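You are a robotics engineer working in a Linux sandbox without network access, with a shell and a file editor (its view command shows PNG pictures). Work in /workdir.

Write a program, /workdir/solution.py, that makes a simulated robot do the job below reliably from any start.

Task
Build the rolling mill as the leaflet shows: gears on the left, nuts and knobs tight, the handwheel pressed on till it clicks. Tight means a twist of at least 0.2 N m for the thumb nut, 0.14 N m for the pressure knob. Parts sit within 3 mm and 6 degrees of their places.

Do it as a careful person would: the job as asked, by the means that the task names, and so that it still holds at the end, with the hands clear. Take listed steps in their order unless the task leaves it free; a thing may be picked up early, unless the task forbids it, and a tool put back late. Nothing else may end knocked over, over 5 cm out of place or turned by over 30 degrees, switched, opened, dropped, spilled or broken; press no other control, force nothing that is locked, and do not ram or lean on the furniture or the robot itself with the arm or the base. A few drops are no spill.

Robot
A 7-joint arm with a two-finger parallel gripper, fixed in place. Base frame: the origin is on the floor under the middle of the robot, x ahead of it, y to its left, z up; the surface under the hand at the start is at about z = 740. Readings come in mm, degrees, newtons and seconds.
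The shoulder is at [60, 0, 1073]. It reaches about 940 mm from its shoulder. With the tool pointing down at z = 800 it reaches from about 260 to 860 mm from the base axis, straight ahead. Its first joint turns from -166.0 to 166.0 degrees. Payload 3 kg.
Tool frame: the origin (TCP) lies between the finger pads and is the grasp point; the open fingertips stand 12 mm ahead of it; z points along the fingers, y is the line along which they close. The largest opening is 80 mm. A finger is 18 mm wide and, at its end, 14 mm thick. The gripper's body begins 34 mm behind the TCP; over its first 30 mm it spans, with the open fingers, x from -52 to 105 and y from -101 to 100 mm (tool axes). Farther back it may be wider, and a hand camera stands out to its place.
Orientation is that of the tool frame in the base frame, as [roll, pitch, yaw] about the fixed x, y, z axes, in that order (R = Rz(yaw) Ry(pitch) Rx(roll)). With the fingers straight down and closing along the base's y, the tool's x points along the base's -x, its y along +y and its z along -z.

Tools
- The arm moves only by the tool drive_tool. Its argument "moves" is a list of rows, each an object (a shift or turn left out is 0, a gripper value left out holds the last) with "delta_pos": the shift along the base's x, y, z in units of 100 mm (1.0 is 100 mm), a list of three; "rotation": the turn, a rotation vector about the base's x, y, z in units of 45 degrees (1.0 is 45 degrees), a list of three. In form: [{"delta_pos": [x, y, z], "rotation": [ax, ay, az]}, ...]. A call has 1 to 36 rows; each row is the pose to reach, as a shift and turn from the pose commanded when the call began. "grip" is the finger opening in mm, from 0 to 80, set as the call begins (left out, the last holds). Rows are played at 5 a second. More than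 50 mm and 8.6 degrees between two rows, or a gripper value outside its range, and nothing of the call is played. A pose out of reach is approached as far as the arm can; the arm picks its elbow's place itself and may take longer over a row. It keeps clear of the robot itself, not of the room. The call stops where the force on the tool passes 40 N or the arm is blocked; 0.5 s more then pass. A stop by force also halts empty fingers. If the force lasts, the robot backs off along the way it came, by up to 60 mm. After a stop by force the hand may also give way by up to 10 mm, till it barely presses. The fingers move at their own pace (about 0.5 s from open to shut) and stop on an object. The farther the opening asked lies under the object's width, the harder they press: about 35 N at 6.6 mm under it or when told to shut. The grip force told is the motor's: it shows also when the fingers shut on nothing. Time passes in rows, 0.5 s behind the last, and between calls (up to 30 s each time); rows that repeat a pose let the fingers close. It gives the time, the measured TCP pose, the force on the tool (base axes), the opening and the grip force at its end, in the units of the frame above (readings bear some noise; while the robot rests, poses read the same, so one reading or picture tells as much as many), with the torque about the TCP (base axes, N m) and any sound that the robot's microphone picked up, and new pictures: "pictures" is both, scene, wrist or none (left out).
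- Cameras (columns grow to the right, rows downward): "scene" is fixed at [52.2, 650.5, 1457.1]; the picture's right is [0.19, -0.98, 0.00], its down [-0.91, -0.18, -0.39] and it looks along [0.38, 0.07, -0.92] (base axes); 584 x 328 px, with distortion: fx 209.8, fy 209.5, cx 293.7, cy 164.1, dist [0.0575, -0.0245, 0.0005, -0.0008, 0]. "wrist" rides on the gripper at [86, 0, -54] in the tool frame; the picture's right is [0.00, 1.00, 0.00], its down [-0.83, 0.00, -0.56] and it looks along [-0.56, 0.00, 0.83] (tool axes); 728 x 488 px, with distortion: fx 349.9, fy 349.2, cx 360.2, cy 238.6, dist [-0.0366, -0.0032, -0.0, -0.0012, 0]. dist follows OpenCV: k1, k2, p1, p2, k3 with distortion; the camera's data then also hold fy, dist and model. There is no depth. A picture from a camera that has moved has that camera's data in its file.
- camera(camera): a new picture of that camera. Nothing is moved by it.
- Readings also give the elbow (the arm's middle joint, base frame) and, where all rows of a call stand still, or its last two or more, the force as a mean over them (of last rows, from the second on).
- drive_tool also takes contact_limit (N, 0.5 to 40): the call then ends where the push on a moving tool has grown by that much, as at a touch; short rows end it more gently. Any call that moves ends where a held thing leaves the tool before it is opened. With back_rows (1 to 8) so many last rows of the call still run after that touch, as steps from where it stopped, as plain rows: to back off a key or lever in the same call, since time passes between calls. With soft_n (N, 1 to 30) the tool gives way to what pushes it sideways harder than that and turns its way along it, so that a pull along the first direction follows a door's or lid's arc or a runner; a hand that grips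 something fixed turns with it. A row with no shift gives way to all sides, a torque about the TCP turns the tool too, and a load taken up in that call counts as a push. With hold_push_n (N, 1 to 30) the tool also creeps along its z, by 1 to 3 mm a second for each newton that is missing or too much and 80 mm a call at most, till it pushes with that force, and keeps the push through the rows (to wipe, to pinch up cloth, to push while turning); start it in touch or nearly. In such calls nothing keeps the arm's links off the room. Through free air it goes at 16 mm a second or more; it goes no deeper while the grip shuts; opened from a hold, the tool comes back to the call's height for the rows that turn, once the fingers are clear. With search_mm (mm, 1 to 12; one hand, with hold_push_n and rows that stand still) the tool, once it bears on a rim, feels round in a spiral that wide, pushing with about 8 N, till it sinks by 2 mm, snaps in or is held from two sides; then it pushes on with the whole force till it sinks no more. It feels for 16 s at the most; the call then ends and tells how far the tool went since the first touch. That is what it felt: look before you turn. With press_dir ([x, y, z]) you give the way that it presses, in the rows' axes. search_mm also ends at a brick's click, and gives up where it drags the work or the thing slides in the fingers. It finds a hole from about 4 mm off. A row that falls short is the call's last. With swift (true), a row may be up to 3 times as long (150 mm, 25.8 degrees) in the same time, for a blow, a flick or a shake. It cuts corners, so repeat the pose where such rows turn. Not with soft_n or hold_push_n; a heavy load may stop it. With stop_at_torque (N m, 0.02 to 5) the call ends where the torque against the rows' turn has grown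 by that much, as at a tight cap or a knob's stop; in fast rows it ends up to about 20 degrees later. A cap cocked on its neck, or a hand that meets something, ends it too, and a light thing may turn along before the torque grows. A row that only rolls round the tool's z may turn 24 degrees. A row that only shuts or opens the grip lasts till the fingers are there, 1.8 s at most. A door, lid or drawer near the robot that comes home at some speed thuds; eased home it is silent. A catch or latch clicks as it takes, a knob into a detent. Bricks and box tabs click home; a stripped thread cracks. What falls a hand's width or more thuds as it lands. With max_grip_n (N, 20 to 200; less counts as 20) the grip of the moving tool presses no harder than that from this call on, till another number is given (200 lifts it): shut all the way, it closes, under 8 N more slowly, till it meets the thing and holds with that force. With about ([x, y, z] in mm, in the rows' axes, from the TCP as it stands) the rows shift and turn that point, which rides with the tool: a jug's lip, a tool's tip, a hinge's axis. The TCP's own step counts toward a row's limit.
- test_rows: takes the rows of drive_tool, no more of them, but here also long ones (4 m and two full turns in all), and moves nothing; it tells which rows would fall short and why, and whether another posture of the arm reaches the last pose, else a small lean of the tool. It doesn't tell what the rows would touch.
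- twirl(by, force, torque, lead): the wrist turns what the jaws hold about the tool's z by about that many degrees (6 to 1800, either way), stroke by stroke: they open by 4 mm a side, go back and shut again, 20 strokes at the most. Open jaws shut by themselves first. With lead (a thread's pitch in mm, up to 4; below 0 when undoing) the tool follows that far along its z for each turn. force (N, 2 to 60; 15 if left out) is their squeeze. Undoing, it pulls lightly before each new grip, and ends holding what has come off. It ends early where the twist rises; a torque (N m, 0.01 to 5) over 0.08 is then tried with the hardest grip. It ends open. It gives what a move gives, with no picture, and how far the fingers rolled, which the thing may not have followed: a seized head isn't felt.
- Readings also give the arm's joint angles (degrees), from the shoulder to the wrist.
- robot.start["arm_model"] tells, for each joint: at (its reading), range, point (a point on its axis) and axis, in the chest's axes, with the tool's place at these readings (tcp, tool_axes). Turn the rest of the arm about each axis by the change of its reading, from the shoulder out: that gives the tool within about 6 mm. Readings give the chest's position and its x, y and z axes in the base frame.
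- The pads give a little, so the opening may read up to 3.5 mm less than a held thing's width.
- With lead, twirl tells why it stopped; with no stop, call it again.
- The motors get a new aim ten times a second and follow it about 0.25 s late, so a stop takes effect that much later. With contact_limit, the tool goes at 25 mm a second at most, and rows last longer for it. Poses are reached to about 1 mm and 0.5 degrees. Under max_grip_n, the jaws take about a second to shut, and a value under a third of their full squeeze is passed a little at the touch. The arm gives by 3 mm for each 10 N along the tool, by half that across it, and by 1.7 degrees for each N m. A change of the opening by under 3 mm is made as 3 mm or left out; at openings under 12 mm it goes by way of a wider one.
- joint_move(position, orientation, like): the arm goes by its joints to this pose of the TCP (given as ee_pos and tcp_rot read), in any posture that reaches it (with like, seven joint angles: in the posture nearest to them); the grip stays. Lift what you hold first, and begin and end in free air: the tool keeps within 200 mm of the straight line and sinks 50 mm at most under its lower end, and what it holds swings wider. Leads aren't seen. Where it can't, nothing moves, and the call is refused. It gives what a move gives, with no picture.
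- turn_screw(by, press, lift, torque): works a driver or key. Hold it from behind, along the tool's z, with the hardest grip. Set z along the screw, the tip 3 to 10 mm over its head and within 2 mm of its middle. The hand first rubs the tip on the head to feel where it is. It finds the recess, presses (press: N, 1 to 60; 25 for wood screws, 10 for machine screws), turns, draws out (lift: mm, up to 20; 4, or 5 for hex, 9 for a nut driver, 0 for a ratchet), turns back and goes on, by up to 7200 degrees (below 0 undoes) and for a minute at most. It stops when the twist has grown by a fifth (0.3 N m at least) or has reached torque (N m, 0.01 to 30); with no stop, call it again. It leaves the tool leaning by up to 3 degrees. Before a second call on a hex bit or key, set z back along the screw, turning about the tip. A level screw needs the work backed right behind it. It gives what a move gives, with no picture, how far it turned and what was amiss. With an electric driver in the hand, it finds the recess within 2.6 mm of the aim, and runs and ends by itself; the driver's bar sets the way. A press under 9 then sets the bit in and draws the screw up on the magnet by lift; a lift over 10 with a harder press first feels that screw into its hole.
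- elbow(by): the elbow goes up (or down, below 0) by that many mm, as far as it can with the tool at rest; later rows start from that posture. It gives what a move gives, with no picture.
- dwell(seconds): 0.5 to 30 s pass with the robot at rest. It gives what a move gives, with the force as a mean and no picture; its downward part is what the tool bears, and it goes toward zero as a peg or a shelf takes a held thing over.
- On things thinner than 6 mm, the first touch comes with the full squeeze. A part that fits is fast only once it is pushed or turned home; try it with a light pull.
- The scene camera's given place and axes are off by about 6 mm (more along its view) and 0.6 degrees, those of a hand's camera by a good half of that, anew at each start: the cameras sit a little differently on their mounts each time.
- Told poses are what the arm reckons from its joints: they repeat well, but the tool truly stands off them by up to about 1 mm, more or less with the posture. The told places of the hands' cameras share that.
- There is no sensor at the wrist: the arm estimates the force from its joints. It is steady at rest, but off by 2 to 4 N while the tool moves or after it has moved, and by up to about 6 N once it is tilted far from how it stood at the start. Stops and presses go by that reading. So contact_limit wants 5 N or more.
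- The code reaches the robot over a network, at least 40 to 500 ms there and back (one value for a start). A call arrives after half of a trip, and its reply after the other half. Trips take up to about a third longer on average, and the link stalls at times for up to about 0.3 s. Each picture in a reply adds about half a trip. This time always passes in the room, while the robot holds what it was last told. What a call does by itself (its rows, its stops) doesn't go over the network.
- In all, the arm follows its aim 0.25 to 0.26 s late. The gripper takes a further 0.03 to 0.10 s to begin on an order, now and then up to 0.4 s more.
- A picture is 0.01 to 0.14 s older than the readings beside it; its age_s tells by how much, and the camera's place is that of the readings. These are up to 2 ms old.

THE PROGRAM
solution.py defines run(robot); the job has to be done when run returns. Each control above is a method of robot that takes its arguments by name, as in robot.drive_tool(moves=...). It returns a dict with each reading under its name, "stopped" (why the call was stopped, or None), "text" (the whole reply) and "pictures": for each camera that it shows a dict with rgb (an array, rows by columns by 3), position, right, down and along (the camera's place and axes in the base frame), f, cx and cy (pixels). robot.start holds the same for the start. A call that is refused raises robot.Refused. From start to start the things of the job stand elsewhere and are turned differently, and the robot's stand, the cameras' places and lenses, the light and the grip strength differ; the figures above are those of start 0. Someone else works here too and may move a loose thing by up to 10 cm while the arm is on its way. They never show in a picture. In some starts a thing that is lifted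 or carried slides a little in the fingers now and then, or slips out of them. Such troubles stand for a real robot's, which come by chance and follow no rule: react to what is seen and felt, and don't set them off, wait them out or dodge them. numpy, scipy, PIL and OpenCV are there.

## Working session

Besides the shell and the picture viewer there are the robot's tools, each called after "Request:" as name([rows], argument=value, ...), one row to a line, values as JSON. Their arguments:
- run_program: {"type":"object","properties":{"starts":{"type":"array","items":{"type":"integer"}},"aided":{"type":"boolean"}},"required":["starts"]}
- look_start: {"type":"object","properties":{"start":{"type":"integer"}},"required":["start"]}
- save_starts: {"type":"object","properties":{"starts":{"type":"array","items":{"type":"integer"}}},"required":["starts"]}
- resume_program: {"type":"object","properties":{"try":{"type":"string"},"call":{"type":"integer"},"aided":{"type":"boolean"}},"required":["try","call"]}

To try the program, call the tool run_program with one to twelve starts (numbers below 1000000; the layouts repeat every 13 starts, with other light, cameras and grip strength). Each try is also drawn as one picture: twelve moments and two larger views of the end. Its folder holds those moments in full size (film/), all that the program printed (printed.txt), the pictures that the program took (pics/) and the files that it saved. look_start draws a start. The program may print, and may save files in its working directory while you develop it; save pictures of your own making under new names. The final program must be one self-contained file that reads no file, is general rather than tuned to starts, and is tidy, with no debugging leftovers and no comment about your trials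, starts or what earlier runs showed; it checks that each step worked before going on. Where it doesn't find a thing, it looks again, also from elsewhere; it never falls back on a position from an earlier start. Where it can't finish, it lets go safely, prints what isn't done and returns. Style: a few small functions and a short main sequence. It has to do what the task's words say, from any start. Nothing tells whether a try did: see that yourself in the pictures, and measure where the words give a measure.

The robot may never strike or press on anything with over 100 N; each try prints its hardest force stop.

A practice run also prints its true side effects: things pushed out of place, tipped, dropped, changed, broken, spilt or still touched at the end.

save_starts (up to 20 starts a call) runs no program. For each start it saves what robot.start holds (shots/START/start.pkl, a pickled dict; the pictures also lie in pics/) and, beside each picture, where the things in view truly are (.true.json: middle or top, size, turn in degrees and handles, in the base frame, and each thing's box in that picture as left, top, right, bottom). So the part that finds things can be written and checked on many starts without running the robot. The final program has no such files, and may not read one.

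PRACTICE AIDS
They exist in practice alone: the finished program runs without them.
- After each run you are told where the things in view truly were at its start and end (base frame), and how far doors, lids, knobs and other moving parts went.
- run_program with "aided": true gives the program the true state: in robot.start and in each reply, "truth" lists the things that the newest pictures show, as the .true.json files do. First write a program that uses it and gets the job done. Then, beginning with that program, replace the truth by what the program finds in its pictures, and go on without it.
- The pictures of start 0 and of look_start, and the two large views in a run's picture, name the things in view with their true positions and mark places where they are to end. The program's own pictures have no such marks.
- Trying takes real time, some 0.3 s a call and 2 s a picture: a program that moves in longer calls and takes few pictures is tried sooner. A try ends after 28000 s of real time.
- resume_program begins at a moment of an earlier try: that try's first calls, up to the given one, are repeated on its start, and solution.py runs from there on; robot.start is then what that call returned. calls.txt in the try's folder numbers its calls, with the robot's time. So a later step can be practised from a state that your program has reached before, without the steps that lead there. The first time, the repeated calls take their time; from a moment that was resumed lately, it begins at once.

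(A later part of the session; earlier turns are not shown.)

```bash
cd /workdir; cat src/h_job.py
```

```text
# ---------------------------------------------------------------- the leaflet's steps

def pair(kind, z, y=0.0):
    return [(kind, shift(side * SIDE, side * y, z)) for side in (1, -1)]


STEPS = [*pair("short", SILL), ("grooved", shift(z=44)), *pair("tall", 44), ("plain", shift(z=77)), *pair("black", 77.5),
         ("bridge", shift(z=106)), *pair("nut", 117.5, POST_Y), *pair("knob", 156.5), ("wheel", shift(65, 0, 77) @ LYING @ turn(z=180))]

# From how far before its seat a part is pushed, how near it must get while held, with what force,
# and how low the hand may go for that (in the mill's frame).
Fitting = namedtuple("Fitting", "entry near force lowest", defaults=[0])
FITTINGS = dict(short=Fitting(79.5, 60, 35, 89), tall=Fitting(61.5, 40, 35, 89), black=Fitting(28, 20, 35, 107),
                grooved=Fitting(88, 2.8, 30), plain=Fitting(55, 2.8, 30), bridge=Fitting(28, 2.8, 35),
                nut=Fitting(16.5, 11.5, 7), knob=Fitting(12.7, 12, 7), wheel=Fitting(18.5, 2.8, 33))
TOPS = dict(short=18, tall=33, black=28, grooved=16, plain=16, bridge=31.5)  # the heights at which parts are pushed home
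Thread = namedtuple("Thread", "hand top opening torque")  # the heights of the hand and of the top when tight
THREADS = dict(nut=Thread(16, 15, 34, 0.3), knob=Thread(-2, 0, 42, 0.25))
WOUND_BACK, WOUND_UP = -175, 95  # the last joint's angles between which a stroke goes


def mill_place(arm, bench, seat):
    """The held part's place on the mill, turned as suits the arm; one that gets screwed leaves room for a whole stroke."""
    kind, ways = arm.held.kind, Ways(arm, bench)
    options = []
    for number, alike in enumerate(ALIKE[kind] if ALIKE[kind] is SPINS else ALIKE[kind][:1 + (ALIKE[kind] is not ROLLS)]):
        place = Place(bench.one("mill"), seat @ alike, FITTINGS[kind].entry)
        goals = [seat_of(place) @ shift(z=lead) @ inv(arm.in_hand) for lead in (place.entry + 16, 0)]
        chain = ways.joints.posture(goals)
        if chain is not None and ways.hand_room(goals[0]) > 1:
            options.append((abs(chain[0, 6] - WOUND_BACK) if kind in THREADS else number, number, place))
            if kind not in THREADS:
                break
    if not options:
        raise Trouble(f"the arm cannot bring the {NAMES[kind]} to its place")
    return min(options)[2]


def insert(arm, bench, place):
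    """Pushes the held part towards its seat. A thread is started and tried with a light pull; the wheel has to click."""
    thing, fitting, way = arm.held, FITTINGS[arm.held.kind], -seat_of(place)[:3, 2]
    arm.sounds = ""
    enter(arm, bench, place)
    for may_feel in (True, False):
        arm.press(way, min(depth_left(thing, place) + 6, arm.tool[2, 3] - TABLE - fitting.lowest), fitting.force)
        went_in = depth_left(thing, place) < fitting.near and (thing.kind != "wheel" or arm.sounds)
        if went_in or not (may_feel and arm.feel_in(way)):
            break
    if went_in and thing.kind in THREADS:
        stroke(arm, thing, THREADS[thing.kind].torque)
        went_in = arm.press(-way, 4, 7, 1) > 1.5
    if not went_in:
        arm.line(shift(*(depth_left(thing, place) - place.entry - 10) * way) @ arm.tool, 10)
        raise Trouble(f"the {NAMES[thing.kind]} did not go into its place")


def put_in(arm, bench, kind, seat):
    """Fetches a part and leaves it in its place, though perhaps not yet home."""
    thing = fetch(arm, bench, kind, seat)
    if not arm.held:
        thing.seat = seat
        return thing
    insert(arm, bench, mill_place(arm, bench, seat))
    thing.seat = seat
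    arm.release(arm.gap + 9)
    if kind not in THREADS:
        arm.line(arm.tool @ shift(z=-30), 15)
    return thing


def feel_top(arm, bench, tool, above, gap, force):
    """Comes down with the fingertips towards a pose; gives how much higher than that they are stopped."""
    spread(arm, bench, gap)
    travel(arm, bench, shift(z=above) @ tool, tool)
    arm.settle(shift(z=above) @ tool)
    beyond = 4 + 0.3 * force
    return arm.press(DOWNWARD, above + beyond, force) - beyond


def push_home(arm, bench, thing):
    """Pushes a part down with the fingertips and feels that it is home. A short bearing lies too deep for the hand,
    so one finger reaches into its groove from the side, and leaves it sideways."""
    mill, seat = bench.one("mill").frame, thing.seat
    side, top, above = np.sign(seat[0, 3]), seat[2, 3] + TOPS[thing.kind], thing.frame[2, 3] - TABLE - seat[2, 3] + 8
    if thing.kind == "short":
        tools = [mill @ shift(side * out, -27, top - 1) @ turn(z=90 - 90 * side) @ turn(y=lean) @ DOWN @ shift(9, 0, -12)
                 for lean, out in ((45, 47.5), (40, 50.4), (35, 55), (30, 59.7))]
        tool = next((tool for tool in tools if Ways(arm, bench).reaches([shift(z=110) @ tool, tool])), tools[-1])
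        high = feel_top(arm, bench, tool, above + 2, 40, 32)
        arm.line(shift(*mill[:3, :3] @ (side * 24, 0, 6)) @ arm.tool, 6)
    else:
        way, force = (ACROSS, 32) if side else (ALONG, 15)
        high = feel_top(arm, bench, mill @ shift(seat[0, 3], 0, top + 12) @ way, above, 0, force)
    thing.frame = mill @ shift(z=max(high, 0)) @ seat
    if high < (-9 if side else -5):
        arm.lost = thing
        raise Trouble(f"the {NAMES[thing.kind]} is not in its place")
    if high > 3:
        raise Trouble(f"the {NAMES[thing.kind]} stays {high:.0f} mm above its seat")


def stroke(arm, thing, torque, slowly=False):
    """Turns a nut or knob on about its own axis; gives whether it held against the torque."""
    about = (thing.frame - arm.tool)[:3, 3] * (1, 1, 0)
    by, step = (45, 3) if slowly else (WOUND_UP - arm.angles[6], 18)
    return "torque" in (arm.roll(by, step, by / 290, stop_at_torque=torque, about=about.tolist()) or "")


def regrip(arm, thing, thread, axis):
    """Opens, winds the wrist back and takes hold again."""
    arm.release(thread.opening)
    arm.roll(WOUND_BACK - arm.angles[6])
    arm.settle(shift(*axis[:3, 3]) @ shift(z=thread.hand) @ turn(z=heading(-arm.tool[:3, 0])) @ DOWN, 5)
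    arm.grip(0)
    if abs(arm.gap - MOUNTING_GRIPS[thing.kind][0].width) > 3:
        arm.lost = thing
        raise Trouble(f"the {NAMES[thing.kind]} is not on its thread")


def tighten(arm, bench, thing):
    """Screws a nut or knob down till it holds against the torque twice running, and feels that it is down."""
    thread, axis, holds = THREADS[thing.kind], bench.one("mill").frame @ thing.seat, 0
    thing.frame = axis
    if norm((arm.tool - axis)[:2, 3]) > 4 or arm.tool[2, 3] > axis[2, 3] + thread.hand + 22:
        spread(arm, bench, thread.opening)
        travel(arm, bench, axis @ shift(z=thread.hand) @ ALONG)
    for _ in range(16):
        regrip(arm, thing, thread, axis)
        holds = holds + 1 if stroke(arm, thing, thread.torque, slowly=holds > 0) else 0
        if holds == 3:
            break
    let_go(arm, thread.opening, 28)
    top = shift(*axis[:3, 3]) @ shift(z=thread.top + 12) @ turn(z=heading(-arm.tool[:3, 0])) @ DOWN
    high = feel_top(arm, bench, top, 13, 13, 7)
    if high > 2.5:
        raise Trouble(f"the {NAMES[thing.kind]} stays {high:.0f} mm above its seat")


def put_away(arm, bench):
    """Sets the held part down in the handiest way that works."""
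    thing = arm.held
    for rank in range(len(RESTS[thing.kind])):
        ways = Ways(arm, bench)
        place = place_for(ways, thing, places(ways, bench, thing, rank), Grip(inv(arm.in_hand), arm.gap))
        with contextlib.suppress(Trouble):
            if place:
                set_down(arm, bench, place)
        if not arm.held:
            return
    raise Trouble(f"there is no place to set the {NAMES[thing.kind]} down")


def recover(arm, bench):
    """Gets the hand free and empty after a trouble, and looks for a part that was lost."""
    arm.rise(min(arm.tool[2, 3] + 40, TABLE + 250))
    if arm.held:
        put_away(arm, bench)
    if arm.lost:
        lost, arm.lost = arm.lost, None
        bench.drop(lost)
        bench.fallen = True
        spread(arm, bench, 80)
        bench.update(look_around(arm, bench, np.r_[lost.middle[:2], TABLE + 40], 4, 300))


def persist(arm, bench, action, failure):
    """Does something, and takes it up again after a trouble."""
    for attempt in range(8):
        try:
            if attempt:
                recover(arm, bench)
            return action()
        except Trouble as trouble:
            print(f"Trying again: {trouble}.")
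    raise Stuck(failure)


def mount(arm, bench, kind, seat):
    """Does one of the leaflet's steps, or what is left of it."""
    thing = next((thing for thing in bench.all(kind) if thing.seat is seat), None) or put_in(arm, bench, kind, seat)
    if kind in THREADS:
        tighten(arm, bench, thing)
    elif kind in TOPS:
        push_home(arm, bench, thing)


def withdraw(arm, bench):
    """Leaves the hand empty and well above the work."""
    arm.lost = None
    recover(arm, bench)
    arm.rise(TABLE + 260)


def run(robot):
    arm, bench, steps = Arm(robot), Bench(), list(STEPS)
    try:
        persist(arm, bench, lambda: take_stock(arm, bench), "the mill's base could not be made out")
        for kind, seat in STEPS:
            persist(arm, bench, lambda: mount(arm, bench, kind, seat), f"the {NAMES[kind]} could not be mounted")
            del steps[0]
        print("The rolling mill is built.")
    except Stuck as reason:
        print(f"Stopped: {reason}. Not mounted: {', '.join(NAMES[kind] for kind, _ in steps)}.")
    try:
        persist(arm, bench, lambda: withdraw(arm, bench), "the hand could not be freed")
    except Stuck as reason:
        print(f"Stopped: {reason}.")
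```

```bash
cd /workdir; cat src/c_view.py; cat src/d_bench.py
```

```text
# ---------------------------------------------------------------- pictures, and fitting shapes to them

def paint_tests(rgb):
    """For each paint and pixel, how well the colour fits (0 to 200, 100 is the border), judged against the table's wood."""
    red, green, blue = np.log(cv2.GaussianBlur(rgb, (0, 0), 0.8) + 3).transpose(2, 0, 1)
    warm, yellow = red - green, green - blue
    wood = (abs(warm - 0.35) < 0.2) & (abs(yellow - 0.42) < 0.22)
    warm, yellow = warm - np.median(np.r_[warm[wood], 0.35]), yellow - np.median(np.r_[yellow[wood], 0.42])
    lime = 0.3 * yellow - warm
    weight = ((abs(lime) < 0.05) & (abs(yellow) < 0.15)) * np.exp(green) + 0.01
    light = green - cv2.blur(weight * green, (61, 61)) / cv2.blur(weight, (61, 61))
    tests = np.zeros((8,) + light.shape, np.float32)
    tests[WOOD] = np.minimum(2 - abs(lime) / 0.03, 2.5 - abs(yellow) / 0.08)
    tests[GREEN] = (-warm - 0.37) / 0.06
    tests[RED] = (warm - np.minimum(0.7 * yellow, 0.4 * yellow) - 0.17) / 0.08
    tests[BRASS] = np.minimum((yellow - 0.2) / 0.1, (lime - 0.04) / 0.04)
    tests[PINE] = np.minimum((lime - 0.065) / 0.03, 2.5 - abs(yellow - 0.06) / 0.08)
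    pale = -tests[[GREEN, RED, BRASS]].max(0)
    tests[STEEL] = np.minimum((-yellow - 0.15) / 0.08, pale)
    tests[BLACK] = np.minimum(np.maximum(np.minimum(tests[STEEL], (0.2 - light) / 0.3), (-light - 0.7) / 0.2), pale)
    tests[PAPER] = np.minimum(tests[STEEL], light / 0.2)
    tests[BRASS] = np.maximum(tests[BRASS], np.minimum((light - 0.7) / 0.15, (yellow + 0.3) / 0.1))
    return np.uint8(100 + 100 * tests.clip(-1, 1))


def window(image, corner, shape):
    """A piece of an image, filled with 0 beyond its border."""
    return cv2.warpAffine(image, np.c_[np.eye(2), -np.asarray(corner)], shape[::-1], flags=cv2.INTER_NEAREST)


def grown(mask, by):
    return cv2.dilate(mask.astype(np.uint8), np.ones((2 * by + 1,) * 2)) > 0


def patches(mask, least):
    """The connected patches of a mask, largest first, each as its pixels (column, row)."""
    _, labels, stats, _ = cv2.connectedComponentsWithStats(cv2.medianBlur(mask.astype(np.uint8), 3))
    order = 1 + np.argsort(-stats[1:, 4])
    return [np.argwhere(labels == i)[:, ::-1] for i in order if stats[i, 4] >= least]


class View:
    """A picture of the hand camera. `mount` corrects the camera's told place on the hand."""

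    def __init__(self, picture, mount, tool, gap):
        rgb = np.asarray(picture["rgb"], np.float32)
        self.tone, self.tests = np.uint8(cv2.GaussianBlur(np.sqrt(rgb + 4) * 15.8, (0, 0), 0.7)), paint_tests(rgb)
        axes = np.array([picture["right"], picture["down"], picture["along"]]).T
        self.told = pose(Rotation.from_matrix(axes).as_matrix(), picture["position"])
        self.focal = np.array([picture["f"], picture.get("fy", picture["f"])])
        self.centre = np.array([picture["cx"], picture["cy"]])
        self.lens = np.array(picture.get("dist", np.zeros(5)), float)
        self.mount, self.size, self.fingers = mount, rgb.shape[:2], (finger_shape(round(gap)), tool)
        self.clear = ~grown(self.painted(*self.fingers) > 0, 6)
        self.forget()

    @property
    def frame(self):
        return self.told @ self.mount

    @property
    def eye(self):
        return self.frame[:3, 3]

    def pixels(self, points):
        local = (points - self.eye) @ self.frame[:3, :3]
        x, y = (np.clip(local[..., i] / np.maximum(local[..., 2], 1e-3), -1.6, 1.6) for i in (0, 1))
        k1, k2, p1, p2, k3 = self.lens
        r = x * x + y * y
        radial = 1 + r * (k1 + r * (k2 + r * k3))
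        return self.centre + self.focal * np.stack([x * radial + 2 * p1 * x * y + p2 * (r + 2 * x * x),
                                                    y * radial + p1 * (r + 2 * y * y) + 2 * p2 * x * y], -1)

    def ground(self, pixels, height=TABLE):
        """Where the pixels' rays come down to the height."""
        flat = cv2.undistortPoints(((pixels - self.centre) / self.focal).reshape(-1, 1, 2), np.eye(3), self.lens)[:, 0]
        rays = np.c_[flat, np.ones(len(flat))] @ self.frame[:3, :3].T
        return self.eye + rays * (height - self.eye[2]) / np.minimum(rays[:, 2:], -1e-3)

    def marks(self, shape, frame):
        """The shape's edge rows that lie in the picture and behind nothing known."""
        rows = shape.seen_from(moved(inv(frame), self.eye))
        points = moved(frame, rows[:, :3])
        uv = self.pixels(points)
        shown = np.all((uv > 8) & (uv < np.array(self.size[::-1]) - 8), -1)
        for screen, local, low, high in self.screens:
            near = shown & np.all((uv > low) & (uv < high), -1)
            if near.any():
                shown[near] = ~screen.hides(moved(local, points[near]), moved(local, self.eye), 0.3)
        return rows[shown]

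    def outline(self, shape, frame):
        """The corner of a window round the shape, and the shape's paint at each of its pixels."""
        uv = self.pixels(moved(frame, shape.corners))
        corner, eye = np.floor(uv.min(0)), moved(inv(frame), self.eye)
        paints = np.zeros(np.int32(uv.max(0) - corner + 2)[::-1], np.uint8)
        rings = np.split((uv - corner) * 8, np.cumsum([len(block.corners) for block in shape.blocks]))
        for block, ring in sorted(zip(shape.blocks, rings), key=lambda pair: -pair[0].outside(eye)):
            ring = ring - 5 * unit(ring - ring.mean(0))  # the fill runs over by half a pixel
            cv2.fillConvexPoly(paints, cv2.convexHull(np.int32(ring + 0.5)), block.paint, shift=3)
        return corner, paints

    def painted(self, shape, frame):
        corner, paints = self.outline(shape, frame)
        return window(paints, -corner, self.size)

    def forget(self, table=None, leaflet=None):
        """Starts over with no thing known. Only pixels of the table count, and not those of the leaflet."""
        self.screens, self.counts = [], np.uint8(self.clear)
        self.claim(*self.fingers)
        if table:
            rows, columns = np.mgrid[1.5:self.size[0]:4, 1.5:self.size[1]:4]
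            spots = self.ground(np.c_[columns.ravel(), rows.ravel()])
            free = table.outside(spots) < 0
            if leaflet:
                free &= ~leaflet.shape.hides(moved(inv(leaflet.frame), spots), moved(inv(leaflet.frame), self.eye), 3)
            self.counts &= cv2.resize(np.uint8(free).reshape(rows.shape), self.size[::-1], interpolation=cv2.INTER_NEAREST)

    def claim(self, shape, frame):
        """Puts a known thing in the picture: it hides what is behind it, and its pixels speak for no other."""
        corner, paints = self.outline(shape, frame)
        self.screens.append((shape, inv(frame), corner - 2, corner + paints.shape[::-1] + 2))
        corner, paints = corner - 3, np.pad(paints, 3)
        own = [grown(paints == paint, 2) & grown(window(self.tests[paint], corner, paints.shape) > 100, 1) for paint in shape.paints]
        self.counts &= 1 - window(np.uint8(np.any(own, 0)), -corner, self.size)

    def unclaimed(self, paints):
        return (self.tests[list(paints)].max(0) > 140) & (self.counts > 0)

    def cover(self, shape, frame, reach=0):
        """Slides the shape level, by up to `reach` pixels, to where most of its paints show. Gives that pose,
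        the area that speaks for it less the area against it, and the area that counts (square mm)."""
        corner, paints = self.outline(shape, frame)
        size, middle = tuple(np.add(paints.shape, 2 * reach)), moved(frame, shape.middle)
        counts = window(self.counts, corner - reach, size)
        wood, *tests = (np.float32(window(self.tests[paint], corner - reach, size)) / 100 - 1 for paint in (WOOD, *shape.paints))
        gains = sum(cv2.matchTemplate(np.maximum(test, np.minimum(-wood, 0.2)) * counts, np.float32(paints == paint), cv2.TM_CCORR)
                    for paint, test in zip(shape.paints, tests))
        _, gain, _, best = cv2.minMaxLoc(gains)
        area = window(counts, best, paints.shape)[paints > 0].sum()
        scale = (moved(inv(self.frame), middle)[2] / self.focal[0]) ** 2
        way = self.ground(self.pixels(middle) + best - reach, middle[2])[0] - middle if reach else np.zeros(3)
        return shift(*way) @ frame, gain * scale, area * scale

    def match(self, rows, frame, blur):
        """For each edge row: its normal in the picture, where along that the picture has an edge
        (blur in pixels), and how sure that edge is (0 to 1)."""
        if len(rows) == 0:
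            return np.zeros((0, 2)), np.zeros(0), np.zeros(0)
        uv = self.pixels(moved(frame, rows[:, :3]))
        along = unit(self.pixels(moved(frame, rows[:, :3] + 0.2 * rows[:, 3:6])) - uv)
        normal, steps = along[:, ::-1] * (1, -1), np.arange(-2.5 * blur - 2, 2.5 * blur + 2.01, 0.5)
        lines = [np.float32((uv + side * along)[:, None] + normal[:, None] * steps[:, None]) for side in (-1.5, 0, 1.5)]
        profile = np.mean([cv2.remap(self.tone, line, None, cv2.INTER_CUBIC, None, cv2.BORDER_REPLICATE) for line in lines], 0)
        slope = norm(profile[:, 2:] - profile[:, :-2], axis=-1)
        before, here, after = slope[:, :-2], slope[:, 1:-1], slope[:, 2:]
        offset = steps[2:-2] + 0.25 * ((after - before) / np.maximum(2 * here - before - after, 1e-3)).clip(-1, 1)
        pull = ((here >= before) & (here > after)) * here ** 2 / (here ** 2 + 40) * np.exp(-0.5 * (offset / blur) ** 2)
        weight = pull * np.sqrt(here)
        target = (uv * normal).sum(1) + (weight * offset).sum(1) / np.maximum(weight.sum(1), 1e-9)
        return normal, target, pull.max(1)


ANY_WAY = np.eye(6)
LEVEL = ANY_WAY[[0, 1, 5]]


def fit(views, shape, frame, ways, axes=np.eye(4), blurs=(3, 2, 1.5, 1, 1), calibrate=False):
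    """Moves a shape onto the edges in the views, by the `ways` (shifts along and turns about the axes, through
    the shape's middle); `calibrate` also frees the camera's mount."""
    for count, blur in enumerate(blurs):
        if count % 3 == 0:
            marks = [view.marks(shape, frame) for view in views]
        pivot = pose(axes[:3, :3], moved(frame, shape.middle))
        nudged = [pivot @ twist(0.01 * way) @ inv(pivot) @ frame for way in ways]
        rows, misses, weights = [], [], []
        for view, seen in zip(views, marks):
            normal, target, sure = view.match(seen, frame, blur)
            cases = [frame, *nudged, *(view.frame @ twist(-0.01 * way) @ inv(view.frame) @ frame for way in ANY_WAY if calibrate)]
            across = (view.pixels(np.array([moved(each, seen[:, :3]) for each in cases])) * normal).sum(-1)
            rows.append((across[1:] - across[0]).T / 0.01)
            misses.append(target - across[0])
            weights.append(sure)
        rows, misses, weights = np.vstack(rows), np.concatenate(misses), np.concatenate(weights)
        step = np.linalg.solve((rows.T * weights) @ rows + 0.5 * np.eye(rows.shape[1]), (rows.T * weights) @ misses)
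        frame = pivot @ twist(step[:len(ways)] @ ways) @ inv(pivot) @ frame
        if calibrate:
            mount = views[0].mount @ twist(step[len(ways):])
            for view in views:
                view.mount = mount
    return frame


Verdict = namedtuple("Verdict", "merit paint edges area")


def judge(views, shape, frame):
    """How well a pose explains the views: a merit to rank poses by, the shares of its paint and of its edges
    that show as they should, and the area that was looked at."""
    gain, area = np.sum([view.cover(shape, frame)[1:] for view in views], 0)
    sure = np.concatenate([view.match(view.marks(shape, frame), frame, 1)[2] for view in views])
    return Verdict(gain + 6 * shape.step * (sure - 0.35).sum(), gain / (area + 1), sure.sum() / (len(sure) + 5), area)


# ---------------------------------------------------------------- what stands on the table

@dataclass(eq=False)
class Thing:
    kind: str
    frame: np.ndarray
    shape: Shape
    seat: np.ndarray = None  # its place in the mill, once it has been put there

    @property
    def loose(self):
        return self.seat is None and self.kind not in ("mill", "leaflet")

    @property
    def middle(self):
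        return moved(self.frame, self.shape.middle)

    @property
    def rank(self):
        """The number of the way that it lies in its kind's list."""
        return int(np.argmin([angle(abs(tilt[2, :3]) * (1, 1, np.sign(tilt[2, 2])), self.up) for tilt, _ in RESTS[self.kind]]))

    @property
    def up(self):
        """Which way is up in its own frame, as far as that tells the ways to lie apart."""
        x, y, z = self.frame[2, :3]
        if ALIKE.get(self.kind) is SPINS:
            return np.array([np.hypot(x, y), 0, z])
        return np.array([abs(x), abs(y), abs(z) if self.kind == "tall" else z])

    @property
    def perched(self):
        return moved(self.frame, self.shape.corners)[:, 2].min() > TABLE + 8

    def meets(self, other):
        return any(a.shape.room(moved(inv(a.frame), b.middle[None]), 4) < 4 for a, b in ((self, other), (other, self)))


def floor_plan(views, test):
    """The outline of the largest patch at the table's height that passes a test of how often it looks
    like wood and like paper; None if there is none."""
    axis = np.arange(-1300.0, 1300, 5)
    grid, votes = np.stack(np.meshgrid(axis, axis, TABLE), -1)[:, :, 0], 0
    for view in views:
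        marks = np.dstack([view.tests[WOOD] > 130, grown(view.tests[PAPER] > 130, 1), view.clear]) & view.clear[..., None]
        votes += cv2.remap(np.uint8(marks), np.float32(view.pixels(grid)), None, cv2.INTER_NEAREST)
    found = patches(test(*(votes[..., i] / (votes[..., 2] + 0.1) for i in (0, 1)), grid), 400)
    if found:
        spots = grid[found[0][:, 1], found[0][:, 0]]
        return spots[ConvexHull(spots[:, :2]).vertices]
    return None


def find_table(views):
    rim = floor_plan(views, lambda wood, paper, grid: wood > 0.55)
    if rim is None:
        raise Trouble("the table does not show")
    rim = cv2.approxPolyDP(np.float32(rim[:, :2]), 5, True)[:, 0]
    return Block(*(np.c_[rim, [z] * len(rim)] for z in (0, 2000)), WOOD)


def find_leaflet(views, table, mill):
    """Finds the leaflet by its foot: the longest straight border of its paper on the side of the mill."""
    rim = floor_plan(views, lambda wood, paper, grid: (paper > 0.4) & (wood < 0.15) & (table.outside(grid) < -15))
    if rim is None:
        return None
    feet = []
    for yaw in heading(mill.frame[:, 0]) + np.arange(-45, 45.0):
        local = moved(turn(z=-yaw), rim)
        depth = local[:, 1] - local[:, 1].min()
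        along = local[depth < 14, 0]
        foot = turn(z=yaw) @ shift((along.min() + along.max()) / 2, local[:, 1].min(), TABLE)
        feet.append((np.ptp(along) - 4 * depth[depth < 14].max(), np.ptp(along), foot))
    _, width, foot = max(feet, key=lambda each: each[0])
    return Thing("leaflet", foot, leaflet_shape(width + 12))


def showing_views(views, point):
    """The nearest views in which the point lies well inside the picture and off the fingers."""
    showing = [view for view in views if window(np.uint8(view.clear), view.pixels(point) - 12, (25, 25)).all()]
    return sorted(showing, key=lambda view: norm(view.eye - point))[:4]


def crossing(views, view, patch, paints):
    """The point on the ray through a patch at which the other views show its paints, too."""
    points = np.vstack([view.ground(patch.mean(0), height) for height in TABLE + np.arange(0, 170, 2)])
    votes = sum(cv2.remap(cv2.blur(np.float32(other.unclaimed(paints)), (21, 21)), np.float32(other.pixels(points))[None], None,
                          cv2.INTER_LINEAR)[0] for other in views if angle(other.eye - points[0], view.eye - points[0]) > 15)
    return np.average(points, 0, (votes + np.full(len(points), 1e-3)) ** 4)


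def guesses(view, kind, patch, height=None):
    """For each way that the kind can lie, on the table or with its middle at a height, the poses that cover the patch best."""
    shape, reach = SHAPES[kind], int(np.ptp(patch, axis=0).max() / 3) + 4
    for tilt, period in RESTS[kind]:
        rest = shift(z=TABLE + PROPPED.get(kind, 0) * (tilt is UPRIGHT)) @ resting(kind, tilt)
        rest = shift(z=height - moved(rest, shape.middle)[2]) @ rest if height else rest
        spot = view.ground(patch.mean(0), moved(rest, shape.middle)[2])[0]
        tries = [view.cover(shape, shift(*spot[:2]) @ turn(z=yaw) @ rest, reach) for yaw in range(0, period, 15)]
        for frame, gain, area in sorted(tries, key=lambda each: -each[1])[:3]:
            if gain > 0.35 * area > 0:
                yield Thing(kind, frame, shape)


def refit(views, thing, freely=True):
    """Fits a thing level, and then freely if that makes a clear difference for the better; gives the verdict."""
    rough = (6, 5, 4) if thing.shape.half.max() > 50 or thing.perched else ()
    ways = ANY_WAY[[0, 1, 2, 5]] if thing.perched and len(views) > 1 else LEVEL
    thing.frame = fit(views, thing.shape, thing.frame, ways, blurs=rough + (3, 2, 1.5, 1, 1))
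    verdict = judge(views, thing.shape, thing.frame)
    if freely and len(views) > 1:
        frame = fit(views, thing.shape, thing.frame, ANY_WAY, blurs=rough + (3, 2, 1.5, 1, 1))
        better = judge(views, thing.shape, frame)
        differs = abs(frame - thing.frame)[2, 3] > 2.5 or askew(frame, thing.frame) > 6 or thing.perched
        if better.merit > 1.08 * abs(verdict.merit) and differs:
            thing.frame, verdict = frame, better
    return verdict


def borne_out(thing, verdict):
    return verdict.paint > 0.5 and verdict.edges > 0.42 and verdict.area > 0.5 * thing.shape.face


def explain(views, rivals):
    """The one of the rival guesses that the views bear out best, or None. Tumbled parts need more to speak for them."""
    def odds(thing):
        return 1 if thing.rank <= (thing.kind == "knob") else 0.88

    views = showing_views(views, np.median([thing.middle for thing in rivals], 0)) if rivals else []
    if not views:
        return None
    rivals.sort(key=lambda thing: -odds(thing) * sum(view.cover(thing.shape, thing.frame, 3)[1] for view in views))
    rivals = sorted(rivals[:8], key=lambda thing: -odds(thing) * refit(views, thing, False).merit)
    twins = [Thing(kind, rivals[0].frame, SHAPES[kind]) for kind in lookalikes(rivals[0].kind) if kind != rivals[0].kind]
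    verdict, thing = max(((refit(views, thing), thing) for thing in rivals[:3] + twins), key=lambda each: each[0].merit * odds(each[1]))
    return thing if borne_out(thing, verdict) else None


def lookalikes(kind):
    return next(kinds for kinds, _ in LOOKALIKES if kind in kinds)


class Bench:
    """The table and the things known to be on it."""

    def __init__(self):
        self.table, self.things, self.fallen = None, [], False

    def all(self, kind):
        return [thing for thing in self.things if thing.kind == kind]

    def one(self, kind):
        return next(iter(self.all(kind)), None)

    def loose(self, *kinds):
        return [thing for thing in self.things if thing.loose and (thing.kind in kinds or not kinds)]

    def missing(self):
        return list(COUNTS - Counter(thing.kind for thing in self.things))

    def drop(self, *things):
        self.things = [thing for thing in self.things if thing not in things]

    def prepare(self, views, *skipped):
        for view in views:
            view.forget(self.table, self.one("leaflet"))
            for thing in self.things:
                if thing not in skipped and thing.kind != "leaflet":
                    view.claim(thing.shape, thing.frame)

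    def note_leaflet(self, views):
        self.drop(self.one("leaflet"))
        self.things += filter(None, [find_leaflet(views, self.table, self.one("mill"))])

    def identify(self, views, view, patch, kinds, paints):
        """What a patch shows, be it on the mill or on the table; or None."""
        mill, heights = self.one("mill"), [None]
        if mill and self.fallen:
            point = crossing(views, view, patch, paints)
            if (abs(moved(inv(mill.frame), point)[:2]) < mill.shape.half[:2] + 15).all():
                heights.insert(0, point[2])
        found = (explain(views, [guess for kind in kinds for guess in guesses(view, kind, patch, height)]) for height in heights)
        return next((thing for thing in found if thing and not any(thing.meets(other) for other in self.things)), None)

    def search(self, views, wanted=tuple(COUNTS)):
        """Looks for those of the wanted kinds that are missing: the large ones first, and first in patches that show whole."""
        self.prepare(views)
        for (kinds, paints), whole, view in itertools.product(LOOKALIKES, (True, False), views):
            if not set(kinds) & set(wanted) & set(self.missing()):
                continue
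            least = 0.25 * min(SHAPES[kind].face for kind in kinds) * (view.focal[0] / (view.eye[2] - TABLE)) ** 2
            border = grown(np.pad(~view.clear[1:-1, 1:-1], 1, constant_values=True), 3)
            for patch in patches(view.unclaimed(paints), least):
                thing = border[patch[:, 1], patch[:, 0]].any() != whole and self.identify(views, view, patch, kinds, paints)
                if thing:
                    self.things.append(thing)
                    for each in views:
                        each.claim(thing.shape, thing.frame)

    def update(self, views):
        """Drops the loose things that the views show to be gone, and looks for what is missing."""
        self.prepare(views, *self.loose("rest", "holder", *ALIKE))
        for thing in self.loose():
            showing = showing_views(views, thing.middle)
            if showing and thing.kind != "rest":
                verdict = judge(showing, thing.shape, thing.frame)
                if verdict.area > 0.7 * thing.shape.face and verdict.paint < 0.3:
                    self.drop(thing)
        self.search(views)

    def review(self, views, thing):
        """Decides afresh what stands in a thing's place, and how; gives that, or None."""
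        self.drop(thing)
        self.prepare(views)
        skin, height = moved(thing.frame, thing.shape.skin), thing.perched and thing.middle[2]
        rivals = [guess for view in views for kind in lookalikes(thing.kind) for guess in guesses(view, kind, view.pixels(skin), height)]
        found = explain(views, [thing] + rivals)
        self.things += filter(None, [found])
        return found
```

```bash
cd /workdir; cat dev/trace.py; cat dev/drop.py; cat dev/cfg.py; cat dev/ed.py; cat dev/tb.sh; cat dev/lib.py; ls runs | tail -30; ls runs/037_start58 runs/037_start58/film
```

```text
# ---- dev trace (not part of the final program)
import pickle, time, os, functools
np.set_printoptions(precision=1, suppress=True, linewidth=200)
_KINDS={'short bearing':'short','tall bearing':'tall','black bearing':'black','grooved roller':'grooved','plain roller':'plain','mill bridge':'bridge','thumb nut':'nut','pressure knob':'knob','red handwheel':'wheel','screw holder':'holder','roller rest':'rest','leaflet':'leaflet'}
class _T: arm=None; bench=None; calls=0; pics=0; truth=None; looks=[]; snaps=[]; f=None; depth=0; start=None
def _log(*a):
    if _T.f is None: _T.f=open('log.txt','w')
    print(' '*_T.depth+' '.join(str(x) for x in a),file=_T.f,flush=True)
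def _M():
    m=_T.bench and _T.bench.one('mill'); return m.frame if m else np.eye(4)
def _state(b): return [(t.kind,t.frame.copy(),t.loose,t.shape.half) for t in b.things]
def _cmp(t):
    ts=[x for x in (_T.truth or []) if _KINDS.get(x['name'])==t.kind]
    if not ts: return ''
    x=min(ts,key=lambda x:norm(x['centre']-t.middle)); return f"err{(t.middle-x['centre'])@_M()[:3,:3]} tilt {angle(t.frame[:3,2],(0,0,1)):.0f}/{x['tilt']}"
def _d(t): return 'None' if t is None else f"{t.kind}{moved(inv(_M()),t.middle)} r{t.rank} {_cmp(t)}"
_call=Arm.call
def _c(self,control,**k):
    _T.calls+=1
    try: return _call(self,control,**k)
    finally:
        r=self.reply; o={a:(round(b,2) if isinstance(b,float) else b) for a,b in k.items() if a in('grip','contact_limit','stop_at_torque','search_mm','hold_push_n')}
        _log(f". {_T.calls} {r['time_s']:.0f}s {control[0]}{len(k.get('moves',''))}",o or '',(inv(_M())@self.tool)[:3,3],f"t{askew(self.tool,DOWN):.0f} F",self.force,'g',self.gap,"q"+",".join(f"{a:.0f}" for a in self.angles),r.get('heard') or '',(r['stopped'] or '').replace('stopped in ','').replace('the force on the tool changed by as much as was asked','touch').replace('; the commanded pose is now the measured one','')[:110])
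Arm.call=_c
def _look(self):
    _T.calls+=1; _T.pics+=1; r=self.robot.camera(camera='wrist'); _T.truth=r.get('truth'); p=r['pictures']['wrist']
    _T.looks.append(dict(n=_T.pics,call=_T.calls,cam={k:v for k,v in p.items() if k!='rgb'},mount=self.mount,tool=self.tool,gap=self.gap,truth=_T.truth,things=_state(_T.bench),table=_T.bench.table and _T.bench.table.low,held=self.held and (self.held.kind,self.in_hand)))
    _log(f". {_T.calls} pic {_T.pics}"); return View(p,self.mount,self.tool,self.gap)
Arm.look=_look
def _wrap(name,before=None,after=None,cls=None):
    f=getattr(cls,name) if cls else globals()[name]
    @functools.wraps(f)
    def g(*a,**k):
        _log('>',name,before(*a,**k) if before else ''); _T.depth+=1; t=time.process_time()
        try: r=f(*a,**k)
        except Trouble as e: _T.depth-=1; _log('!',name,e); raise
        _T.depth-=1; _log('<',name,after(r,*a,**k) if after else '',f'cpu{time.process_time()-t:.1f}'); return r
    setattr(cls,name,g) if cls else globals().__setitem__(name,g)
def _snap(arm,bench,kind,seat):
    if _T.snaps and _T.snaps[-1]['seat'] is seat: return kind+' again'
    _T.snaps.append(dict(call=_T.calls,kind=kind,seat=seat,things=_state(bench),table=bench.table.low,mount=arm.mount)); _dump(); return f'{kind} {seat[:3,3]} STEP {len(_T.snaps)-1} at call {_T.calls}'
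def _dump(): pickle.dump(dict(looks=_T.looks,snaps=_T.snaps,start=_T.start),open('trace.pkl','wb'))
def _inhand(arm,*a):
    h=inv(arm.in_hand); return f"tcp in part {h[:3,3]} pivot {askew(h,DOWN):.1f} {_cmp(arm.held)}"
def _checked(r,arm,bench,view):
    v=judge([view],arm.held.shape,arm.held.frame); m=bench.one('mill'); bench.prepare([view],m); f=inv(m.frame)@fit([view],m.shape,m.frame,LEVEL)
    return f"{_inhand(arm)} p{v.paint:.2f} e{v.edges:.2f} mill refit {f[:2,3]} {heading(f[:,0]):.1f}"
_wrap('find_mill',after=lambda r,a,b:f"{_M()[:3,3]}")
_wrap('true_camera',after=lambda r,a,b,v:f"{_M()[:3,3]} {heading(_M()[:,0]):.2f} mount {a.mount[:3,3]} {rotvec(a.mount).round(2).tolist()}")
_wrap('survey',after=lambda r,a,b,*x,**k:f"missing {b.missing()}")
_wrap('locate',lambda a,b,k:k,lambda r,*a:_d(r[0]))
_wrap('review',lambda s,v,t:_d(t),lambda r,*a:_d(r),Bench)
_wrap('update',None,lambda r,s,v:f"missing {s.missing()}",Bench)
_wrap('plan_move',after=lambda r,*a:f"to {(inv(_M())@seat_of(r[1]))[:3,3]} {'holder' if r[1].base else ''}")
_wrap('take',lambda a,b,t,p,v:f"w{p.grip.width} open {p.opening} skew {p.skew} cost {p.grip.cost:.0f}",lambda r,a,*x:_inhand(a))
_wrap('check_hold',None,_checked)
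_wrap('unwind'); _wrap('set_down'); _wrap('recover'); _wrap('tighten'); _wrap('push_home')
_wrap('insert',after=lambda r,a,b,p:f"left {(inv(seat_of(p))@a.held.frame)[:3,3]}"); _wrap('enter',after=lambda r,a,b,p:f"left {(inv(seat_of(p))@a.held.frame)[:3,3]}")
_wrap('feel_top',after=lambda r,*a:f"high {r:.1f}")
_wrap('mount',_snap)
_run=run
RESUME=globals().get('RESUME')
def run(robot):
    ia,ib=Arm.__init__,Bench.__init__
    if RESUME:
        D=pickle.load(open(RESUME[0],'rb')); S=D['snaps'][RESUME[1]]
        for k in ('arm_model','chest axes','chest position'): robot.start.setdefault(k,D['start'][k])
    _T.start={k:v for k,v in robot.start.items() if k!='pictures'}
    def a(s,*x): ia(s,*x); _T.arm=s
    def b(s): ib(s); _T.bench=s
    Arm.__init__,Bench.__init__=a,b
    try:
        if not RESUME: return _run(robot)
        arm,bench=Arm(robot),Bench(); arm.mount=S['mount']; bench.table=Block(S['table'],S['table']+(0,0,2000),WOOD); _T.calls=S['call']
        bench.things=[Thing(k,fr,SHAPES[k] if k!='leaflet' else leaflet_shape(2*h[0]),None if lo else np.eye(4)) for k,fr,lo,h in S['things']]
        _T.snaps=D['snaps'][:RESUME[1]]
        for step in STEPS[RESUME[1]:RESUME[2]]: persist(arm,bench,lambda:mount(arm,bench,*step),'x')
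        withdraw(arm,bench)
    finally:
        _dump(); print(f"calls {_T.calls} pics {_T.pics} cpu {time.process_time():.0f} t {_T.arm.reply['time_s']:.0f}")


# ---- dev only: lets parts fall by opening the fingers, to practise the recovery
_D=dict(plan=None,armed=None,rng=None)
def _fall(arm):
    _D['armed']=None; _log('DROP at',(inv(_M())@arm.tool)[:3,3]); _T.calls+=1
    arm.robot.drive_tool(moves=[{}]*3,grip=min(80,arm.gap+7)); arm.grip(0); _log('DROP FAILED')
_enter0,_check0,_trace0,_run0=enter,check_hold,Arm.trace,run
def enter(arm,bench,place):
    step=len(_T.snaps)-1
    if place.base.kind=='mill' and _D['plan'].get(step): _D['armed']=_D['plan'][step].pop(0)
    return _enter0(arm,bench,place)
def check_hold(arm,bench,view):
    if _D['armed'] and arm.held: _fall(arm)
    return _check0(arm,bench,view)
def _trace(self,goals):
    if _D['armed'] and _D['armed']<1 and self.held:
        _trace0(self,goals[:max(1,int(len(goals)*_D['armed']))]); _fall(self)
    return _trace0(self,goals)
Arm.trace=_trace
def run(robot):
    seed=int(sum(robot.start['ee_pos'])*10); rng=np.random.default_rng(seed)
    a,b=GROUPS[seed%len(GROUPS)]
    _D['plan']={s:[1 if rng.random()<HOVERP else rng.uniform(.5,1)] for s in range(a,b) if rng.random()<DROPP or s==13}
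    _log('PLAN',_D['plan']); del STEPS[b:]
    _run0(robot)
GROUPS=[(0,6),(5,11),(9,14)]; DROPP=.7; HOVERP=.35
def sub(f,a,b,n=1):
    p='/workdir/src/'+f if '/' not in f else f; s=open(p).read()
    assert s.count(a)==n,(f,a[:60],s.count(a)); open(p,'w').write(s.replace(a,b))
def block(f,start,end,new):
    p='/workdir/src/'+f if '/' not in f else f; s=open(p).read()
    assert s.count(start)==1,(f,start,s.count(start)); i=s.index(start); j=s.index(end,i+1) if end else len(s); open(p,'w').write(s[:i]+new+s[j:])
#!/bin/bash
# tb.sh RUN PATTERN [nth] [before] [after]
f=runs/$1/log.txt; n=$(grep -n "$2" $f | sed -n "${3:-1}p" | cut -d: -f1); sed -n "$((n-${4:-10})),$((n+${5:-3}))p" $f | sed -e 's/^ *//' -e 's/  */ /g' -e 's/\[ /[/g' -e "s/'contact_limit'/cl/" -e "s/'stop_at_torque'/tq/" -e "s/'hold_push_n': 8, 'search_mm'/srch/" -e 's/it sank and bears again, or is held from two sides/SANK/' -e 's/ cpu[0-9.]*$//' | cut -c1-${W:-175}
import pickle,glob,sys,time,os
for f in sorted(glob.glob('/workdir/src/[a-z]_*.py')): exec(compile(open(f).read(),f,'exec'))
np.set_printoptions(precision=2,suppress=True,linewidth=170)
KINDS={'short bearing':'short','tall bearing':'tall','black bearing':'black','grooved roller':'grooved','plain roller':'plain','mill bridge':'bridge','thumb nut':'nut','pressure knob':'knob','red handwheel':'wheel','screw holder':'holder','roller rest':'rest','leaflet':'leaflet'}
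CAMPOSE=pose(np.array([[0,1,0],[-.827,0,-.562],[-.562,0,.827]]).T,(86,0,-54))
def mkview(p,gap=80,mount=np.eye(4)):
    axes=np.array([p["right"],p["down"],p["along"]]).T
    v=View(p,mount,pose(axes,p['position'])@inv(CAMPOSE),gap); v.rgb=np.asarray(p['rgb']); return v
def rgb_of(v): return v.rgb if hasattr(v,'rgb') else ((v.tone/15.8)**2-4).clip(0,255)
def edge_px(v,items):
    pts=[np.zeros((0,2))]
    for sh,T in items:
        P=moved(T,sh.seen_from(moved(inv(T),v.eye))[:,:3]); pts.append(v.pixels(P))
    return np.vstack(pts)
def whole(v,things,k=1):
    im=cv2.resize((255*(rgb_of(v)[...,::-1]/255)**.75).astype(np.uint8),None,fx=k,fy=k); im=np.ascontiguousarray(im)
    m=cv2.resize(v.counts,im.shape[1::-1])==0; im[m]=im[m]*.6
    for p in edge_px(v,[(t.shape,t.frame) for t in things]): cv2.circle(im,tuple(np.round((p+.5)*k*16-8).astype(int)),6,(255,255,0),-1,cv2.LINE_8,4)
    for t in things: cv2.putText(im,t.kind,tuple((v.pixels(t.middle)*k+(12,-12)).astype(int)),0,.4,(0,255,255),1)
    return im
def overlay(v,items,pad=15,size=300,flip=False):
    pts=edge_px(v,items)
    if len(pts)==0: return np.zeros((size,size,3),np.uint8)
    lo=pts.min(0)-pad;hi=pts.max(0)+pad;c=(lo+hi)/2;k=size/(hi-lo).max()
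    n=size; s=-k if flip else k
    M=np.array([[s,0,n/2-s*c[0]],[0,s,n/2-s*c[1]]])
    im=cv2.warpAffine((255*(rgb_of(v)[...,::-1]/255)**.75).astype(np.uint8),M,(n,n),flags=cv2.INTER_CUBIC)
    for p in pts@M[:,:2].T+M[:,2]: cv2.circle(im,tuple(np.round(p*16).astype(int)),12,(255,255,0),-1,cv2.LINE_AA,4)
    return im
def sheet(ims,name='/workdir/dev/a.png',n=3):
    ims=list(ims); ims+= [np.zeros_like(ims[0])]*((-len(ims))%n)
    cv2.imwrite(name,np.vstack([np.hstack(ims[i:i+n]) for i in range(0,len(ims),n)]))
def text(im,s): cv2.putText(im,s,(3,13),0,.45,(0,255,255),1); return im
def compare(things,truth):
    out=[]; used=set()
    for t in truth:
        k=KINDS[t['name']]; c=np.array(t['centre']); m=[x for x in things if x.kind==k and norm(x.middle-c)<15]
        if not m: out.append(f'MISSING {k}{c}'); continue
        x=m[0]; used.add(id(x)); tilt=angle(x.frame[:3,2],(0,0,1)); v=getattr(x,'verdict',None)
        bad=norm(x.middle-c)>6 or (k not in('grooved','plain') and abs(tilt-t['tilt'])>8)
        if bad or (v and (v.paint<.65 or v.edges<.5)): out.append(f"{'BAD ' if bad else ''}{k} d{norm(x.middle-c):.1f} t{tilt:.0f}/{t['tilt']}"+(f" p{v.paint:.2f} e{v.edges:.2f}" if v else ''))
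    out+=[f'EXTRA {x.kind}{x.middle.round()}' for x in things if id(x) not in used and x.kind not in('mill','leaflet','rest','holder')]
    return out

def load_survey(f):
    LOG,mount,things,start=pickle.load(open(f,'rb')); vs=[]
    for p,tool,gap,tr in LOG: v=View(p,mount,tool,gap); vs.append(v)
    truth=list({(t['name'],tuple(t['centre'])):t for *_,tr in LOG for t in tr if t['name']!='leaflet'}.values())
    return vs,truth,[fr for k,fr,_ in things if k=='mill'][0],start

def load_look(d,n,D=None):
    """view, bench, look record of picture n of a run"""
    D=D or pickle.load(open(d+'/trace.pkl','rb')); L=[x for x in D['looks'] if x['n']==n][0]
    f=sorted(glob.glob(d+'/pics/*_wrist.png'),key=lambda s:int(s.split('/')[-1].split('_')[0]))[n]; rgb=cv2.imread(f)[...,::-1]
    v=View(dict(L['cam'],rgb=rgb),L['mount'],L['tool'],L['gap']); v.rgb=rgb
    b=Bench(); b.table=None if L['table'] is None else Block(L['table'],L['table']+(0,0,2000),WOOD)
    b.things=[Thing(k,fr,SHAPES[k] if k!='leaflet' else leaflet_shape(2*h[0]),None if lo else np.eye(4)) for k,fr,lo,h in L['things']]
    return v,b,L
def rundir(r): return glob.glob(f'/workdir/runs/{r}*')[0]
032_start40
032_start41
032_start42
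032_start43
032_start44
032_start45
032_start46
032_start47
032_start48
032_start49
032_start50
032_start51
033_start46
033_start49
034_start46
034_start49
035_start46
036_start51
037_start46
037_start49
037_start51
037_start52
037_start53
037_start54
037_start55
037_start56
037_start57
037_start58
037_start60
037_start61
runs/037_start58:
calls.txt
film
film.png
log.txt
pics
printed.txt
solution.py
trace.pkl

runs/037_start58/film:
00_0s.png
01_48s.png
02_71s.png
03_138s.png
04_198s.png
05_275s.png
06_348s.png
07_482s.png
08_674s.png
09_883s.png
10_982s.png
11_1144s.png
```

```bash
cd /workdir; grep -v '^ *\. ' runs/037_start58/log.txt | cut -c1-170 | sed -n 1,110p; cat runs/037_start58/printed.txt | head -40
```

```text
PLAN {0: [0.7632305062027602], 1: [1], 3: [0.8279971233201452], 4: [0.77278213035576], 5: [1]}
> find_mill 
< find_mill [219.3 596.8 740. ] cpu2.5
> true_camera 
< true_camera [221.8 596.9 740. ] -44.96 mount [-0.5  0.6 -0.3] [0.17, 0.3, 0.29] cpu3.4
> survey 
< survey missing [] cpu23.0
> mount short [47.5  0.  26. ] STEP 0 at call 40
 > locate short
  > review short[ 26.3 121.2   9. ] r0 err[ 0.  -1.3  0. ] tilt 0/0
  < review short[ 26.2 120.9   9. ] r0 err[-0.2 -1.7  0. ] tilt 0/0 cpu1.0
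  > update 
  < update missing [] cpu0.1
 < locate short[ 26.2 120.9   9. ] r0 err[-0.2 -1.7  0. ] tilt 0/0 cpu2.7
 > plan_move 
 < plan_move to [  20. -180.    0.]  cpu1.2
 > take w40 open 60 skew 0 cost 28
 < take tcp in part [-10.7   0.   14.4] pivot 0.3 err[ 0.8 -0.6 30.1] tilt 0/0 cpu0.6
 > set_down 
 ! set_down the short bearing slipped out of the fingers
! mount the short bearing slipped out of the fingers
> recover 
 > update 
 < update missing [] cpu1.3
< recover  cpu2.8
> mount short again
 > locate short
  > review short[ 10.2 189.8   9. ] r0 err[ 0.  -1.4  0. ] tilt 0/0
  < review short[ 10.1 189.6   9. ] r0 err[-0.  -1.6  0. ] tilt 0/0 cpu1.0
  > update 
  < update missing [] cpu0.1
 < locate short[ 10.1 189.6   9. ] r0 err[-0.  -1.6  0. ] tilt 0/0 cpu1.7
 > plan_move 
 < plan_move to [  20. -180.    0.]  cpu0.8
 > take w40 open 60 skew 0 cost 28
 < take tcp in part [-11.7   0.   14.6] pivot 0.0 err[-0.  -1.3 29.9] tilt 0/0 cpu0.2
 > set_down 
 < set_down  cpu0.2
 > locate short
  > review short[  20. -180.    9.] r0 err[ 1.7 -0.6  0. ] tilt 0/0
  < review short[  18.3 -180.6    9. ] r0 err[-0.1 -1.2  0. ] tilt 0/0 cpu1.0
  > update 
  < update missing [] cpu0.1
 < locate short[  18.3 -180.6    9. ] r0 err[-0.1 -1.2  0. ] tilt 0/0 cpu1.7
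 > take w25 open 45 skew 0 cost 0
 < take tcp in part [ 0.   0.6 13.8] pivot 0.1 err[ 0.4 -1.5 29.6] tilt 0/0 cpu0.3
 > insert 
  > enter 
   DROP at [ 28.8 -72.4 170.3]
  ! enter the short bearing slipped out of the fingers
 ! insert the short bearing slipped out of the fingers
! mount the short bearing slipped out of the fingers
> recover 
 > update 
 < update missing [] cpu1.2
< recover  cpu2.6
> mount short again
 > locate short
  > review short[  35.2 -142.4    9. ] r0 err[-0.2 -1.2  0. ] tilt 0/180
  < review short[  35.6 -142.3    9. ] r0 err[ 0.3 -1.1  0. ] tilt 0/180 cpu0.8
  > update 
  < update missing [] cpu0.1
 < locate short[  35.6 -142.3    9. ] r0 err[ 0.3 -1.1  0. ] tilt 0/180 cpu1.7
 > take w25 open 45 skew 0 cost 0
 < take tcp in part [ 0.   0.4 14.5] pivot 0.1 err[-0.  -1.6 29.2] tilt 0/180 cpu0.4
 > insert 
  > enter 
   > check_hold 
   < check_hold tcp in part [ 0.   0.4 18. ] pivot 0.1 err[-0.4 -1.8  0.2] tilt 0/179 p0.97 e0.51 mill refit [-0.4  0.1] -0.0 cpu0.1
  < enter left [ 0.1 -0.7 71.7] cpu0.3
 < insert left [-0.3  0.  44.9] cpu0.3
 > push_home 
  > feel_top 
  < feel_top high 0.2 cpu0.3
 < push_home  cpu0.3
< mount  cpu2.7
> mount short [-47.5  -0.   26. ] STEP 1 at call 151
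 > locate short
  > review short[ 392.3 -107.9    9. ] r0 err[-0.2 -1.1  0. ] tilt 0/0
  < review short[ 392.3 -108.5    9. ] r0 err[-0.1 -1.7  0. ] tilt 0/0 cpu1.0
  > update 
  < update missing [] cpu0.1
 < locate short[ 392.3 -108.5    9. ] r0 err[-0.1 -1.7  0. ] tilt 0/0 cpu2.0
 > take w25 open 45 skew 0 cost 0
 < take tcp in part [-0.  -0.3 13.7] pivot 0.1 err[-1.  -1.9 30.5] tilt 0/0 cpu0.3
 > insert 
  > enter 
   DROP at [-47.6   0.4 135.7]
  ! enter the short bearing slipped out of the fingers
 ! insert the short bearing slipped out of the fingers
! mount the short bearing slipped out of the fingers
> recover 
 > update 
 < update missing [] cpu1.3
< recover  cpu3.1
> mount short again
 > locate short
  > review short[-111.7  -36.9    9. ] r0 err[-0.  -1.8  0. ] tilt 0/180
  < review short[-111.7  -36.2    9. ] r0 err[-0.1 -1.2  0. ] tilt 0/180 cpu1.0
  > update 
  < update missing [] cpu0.1
 < locate short[-111.7  -36.2    9. ] r0 err[-0.1 -1.2  0. ] tilt 0/180 cpu2.1
 > plan_move 
 < plan_move to [-220. -120.    0.]  cpu1.6
 > take w40 open 52 skew 0 cost 28
 < take tcp in part [-10.4   0.   14.4] pivot 0.3 err[ 0.3 -2.2 29.6] tilt 0/180 cpu0.7
 > set_down 
 < set_down  cpu0.2
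 > locate short
  > review short[-220. -120.    9.] r0 err[2.7 0.5 0. ] tilt 0/180
Trying again: the short bearing slipped out of the fingers.
Trying again: the short bearing slipped out of the fingers.
Trying again: the short bearing slipped out of the fingers.
Trying again: the grooved roller did not go into its place.
Trying again: the grooved roller did not go into its place.
Trying again: the grooved roller did not go into its place.
Trying again: the grooved roller did not go into its place.
Trying again: the grooved roller did not go into its place.
Trying again: the grooved roller did not go into its place.
Trying again: the grooved roller did not go into its place.
Trying again: the grooved roller did not go into its place.
Stopped: the grooved roller could not be mounted. Not mounted: grooved roller, tall bearing, tall bearing, plain roller.
calls 504 pics 86 cpu 90 t 1144
```

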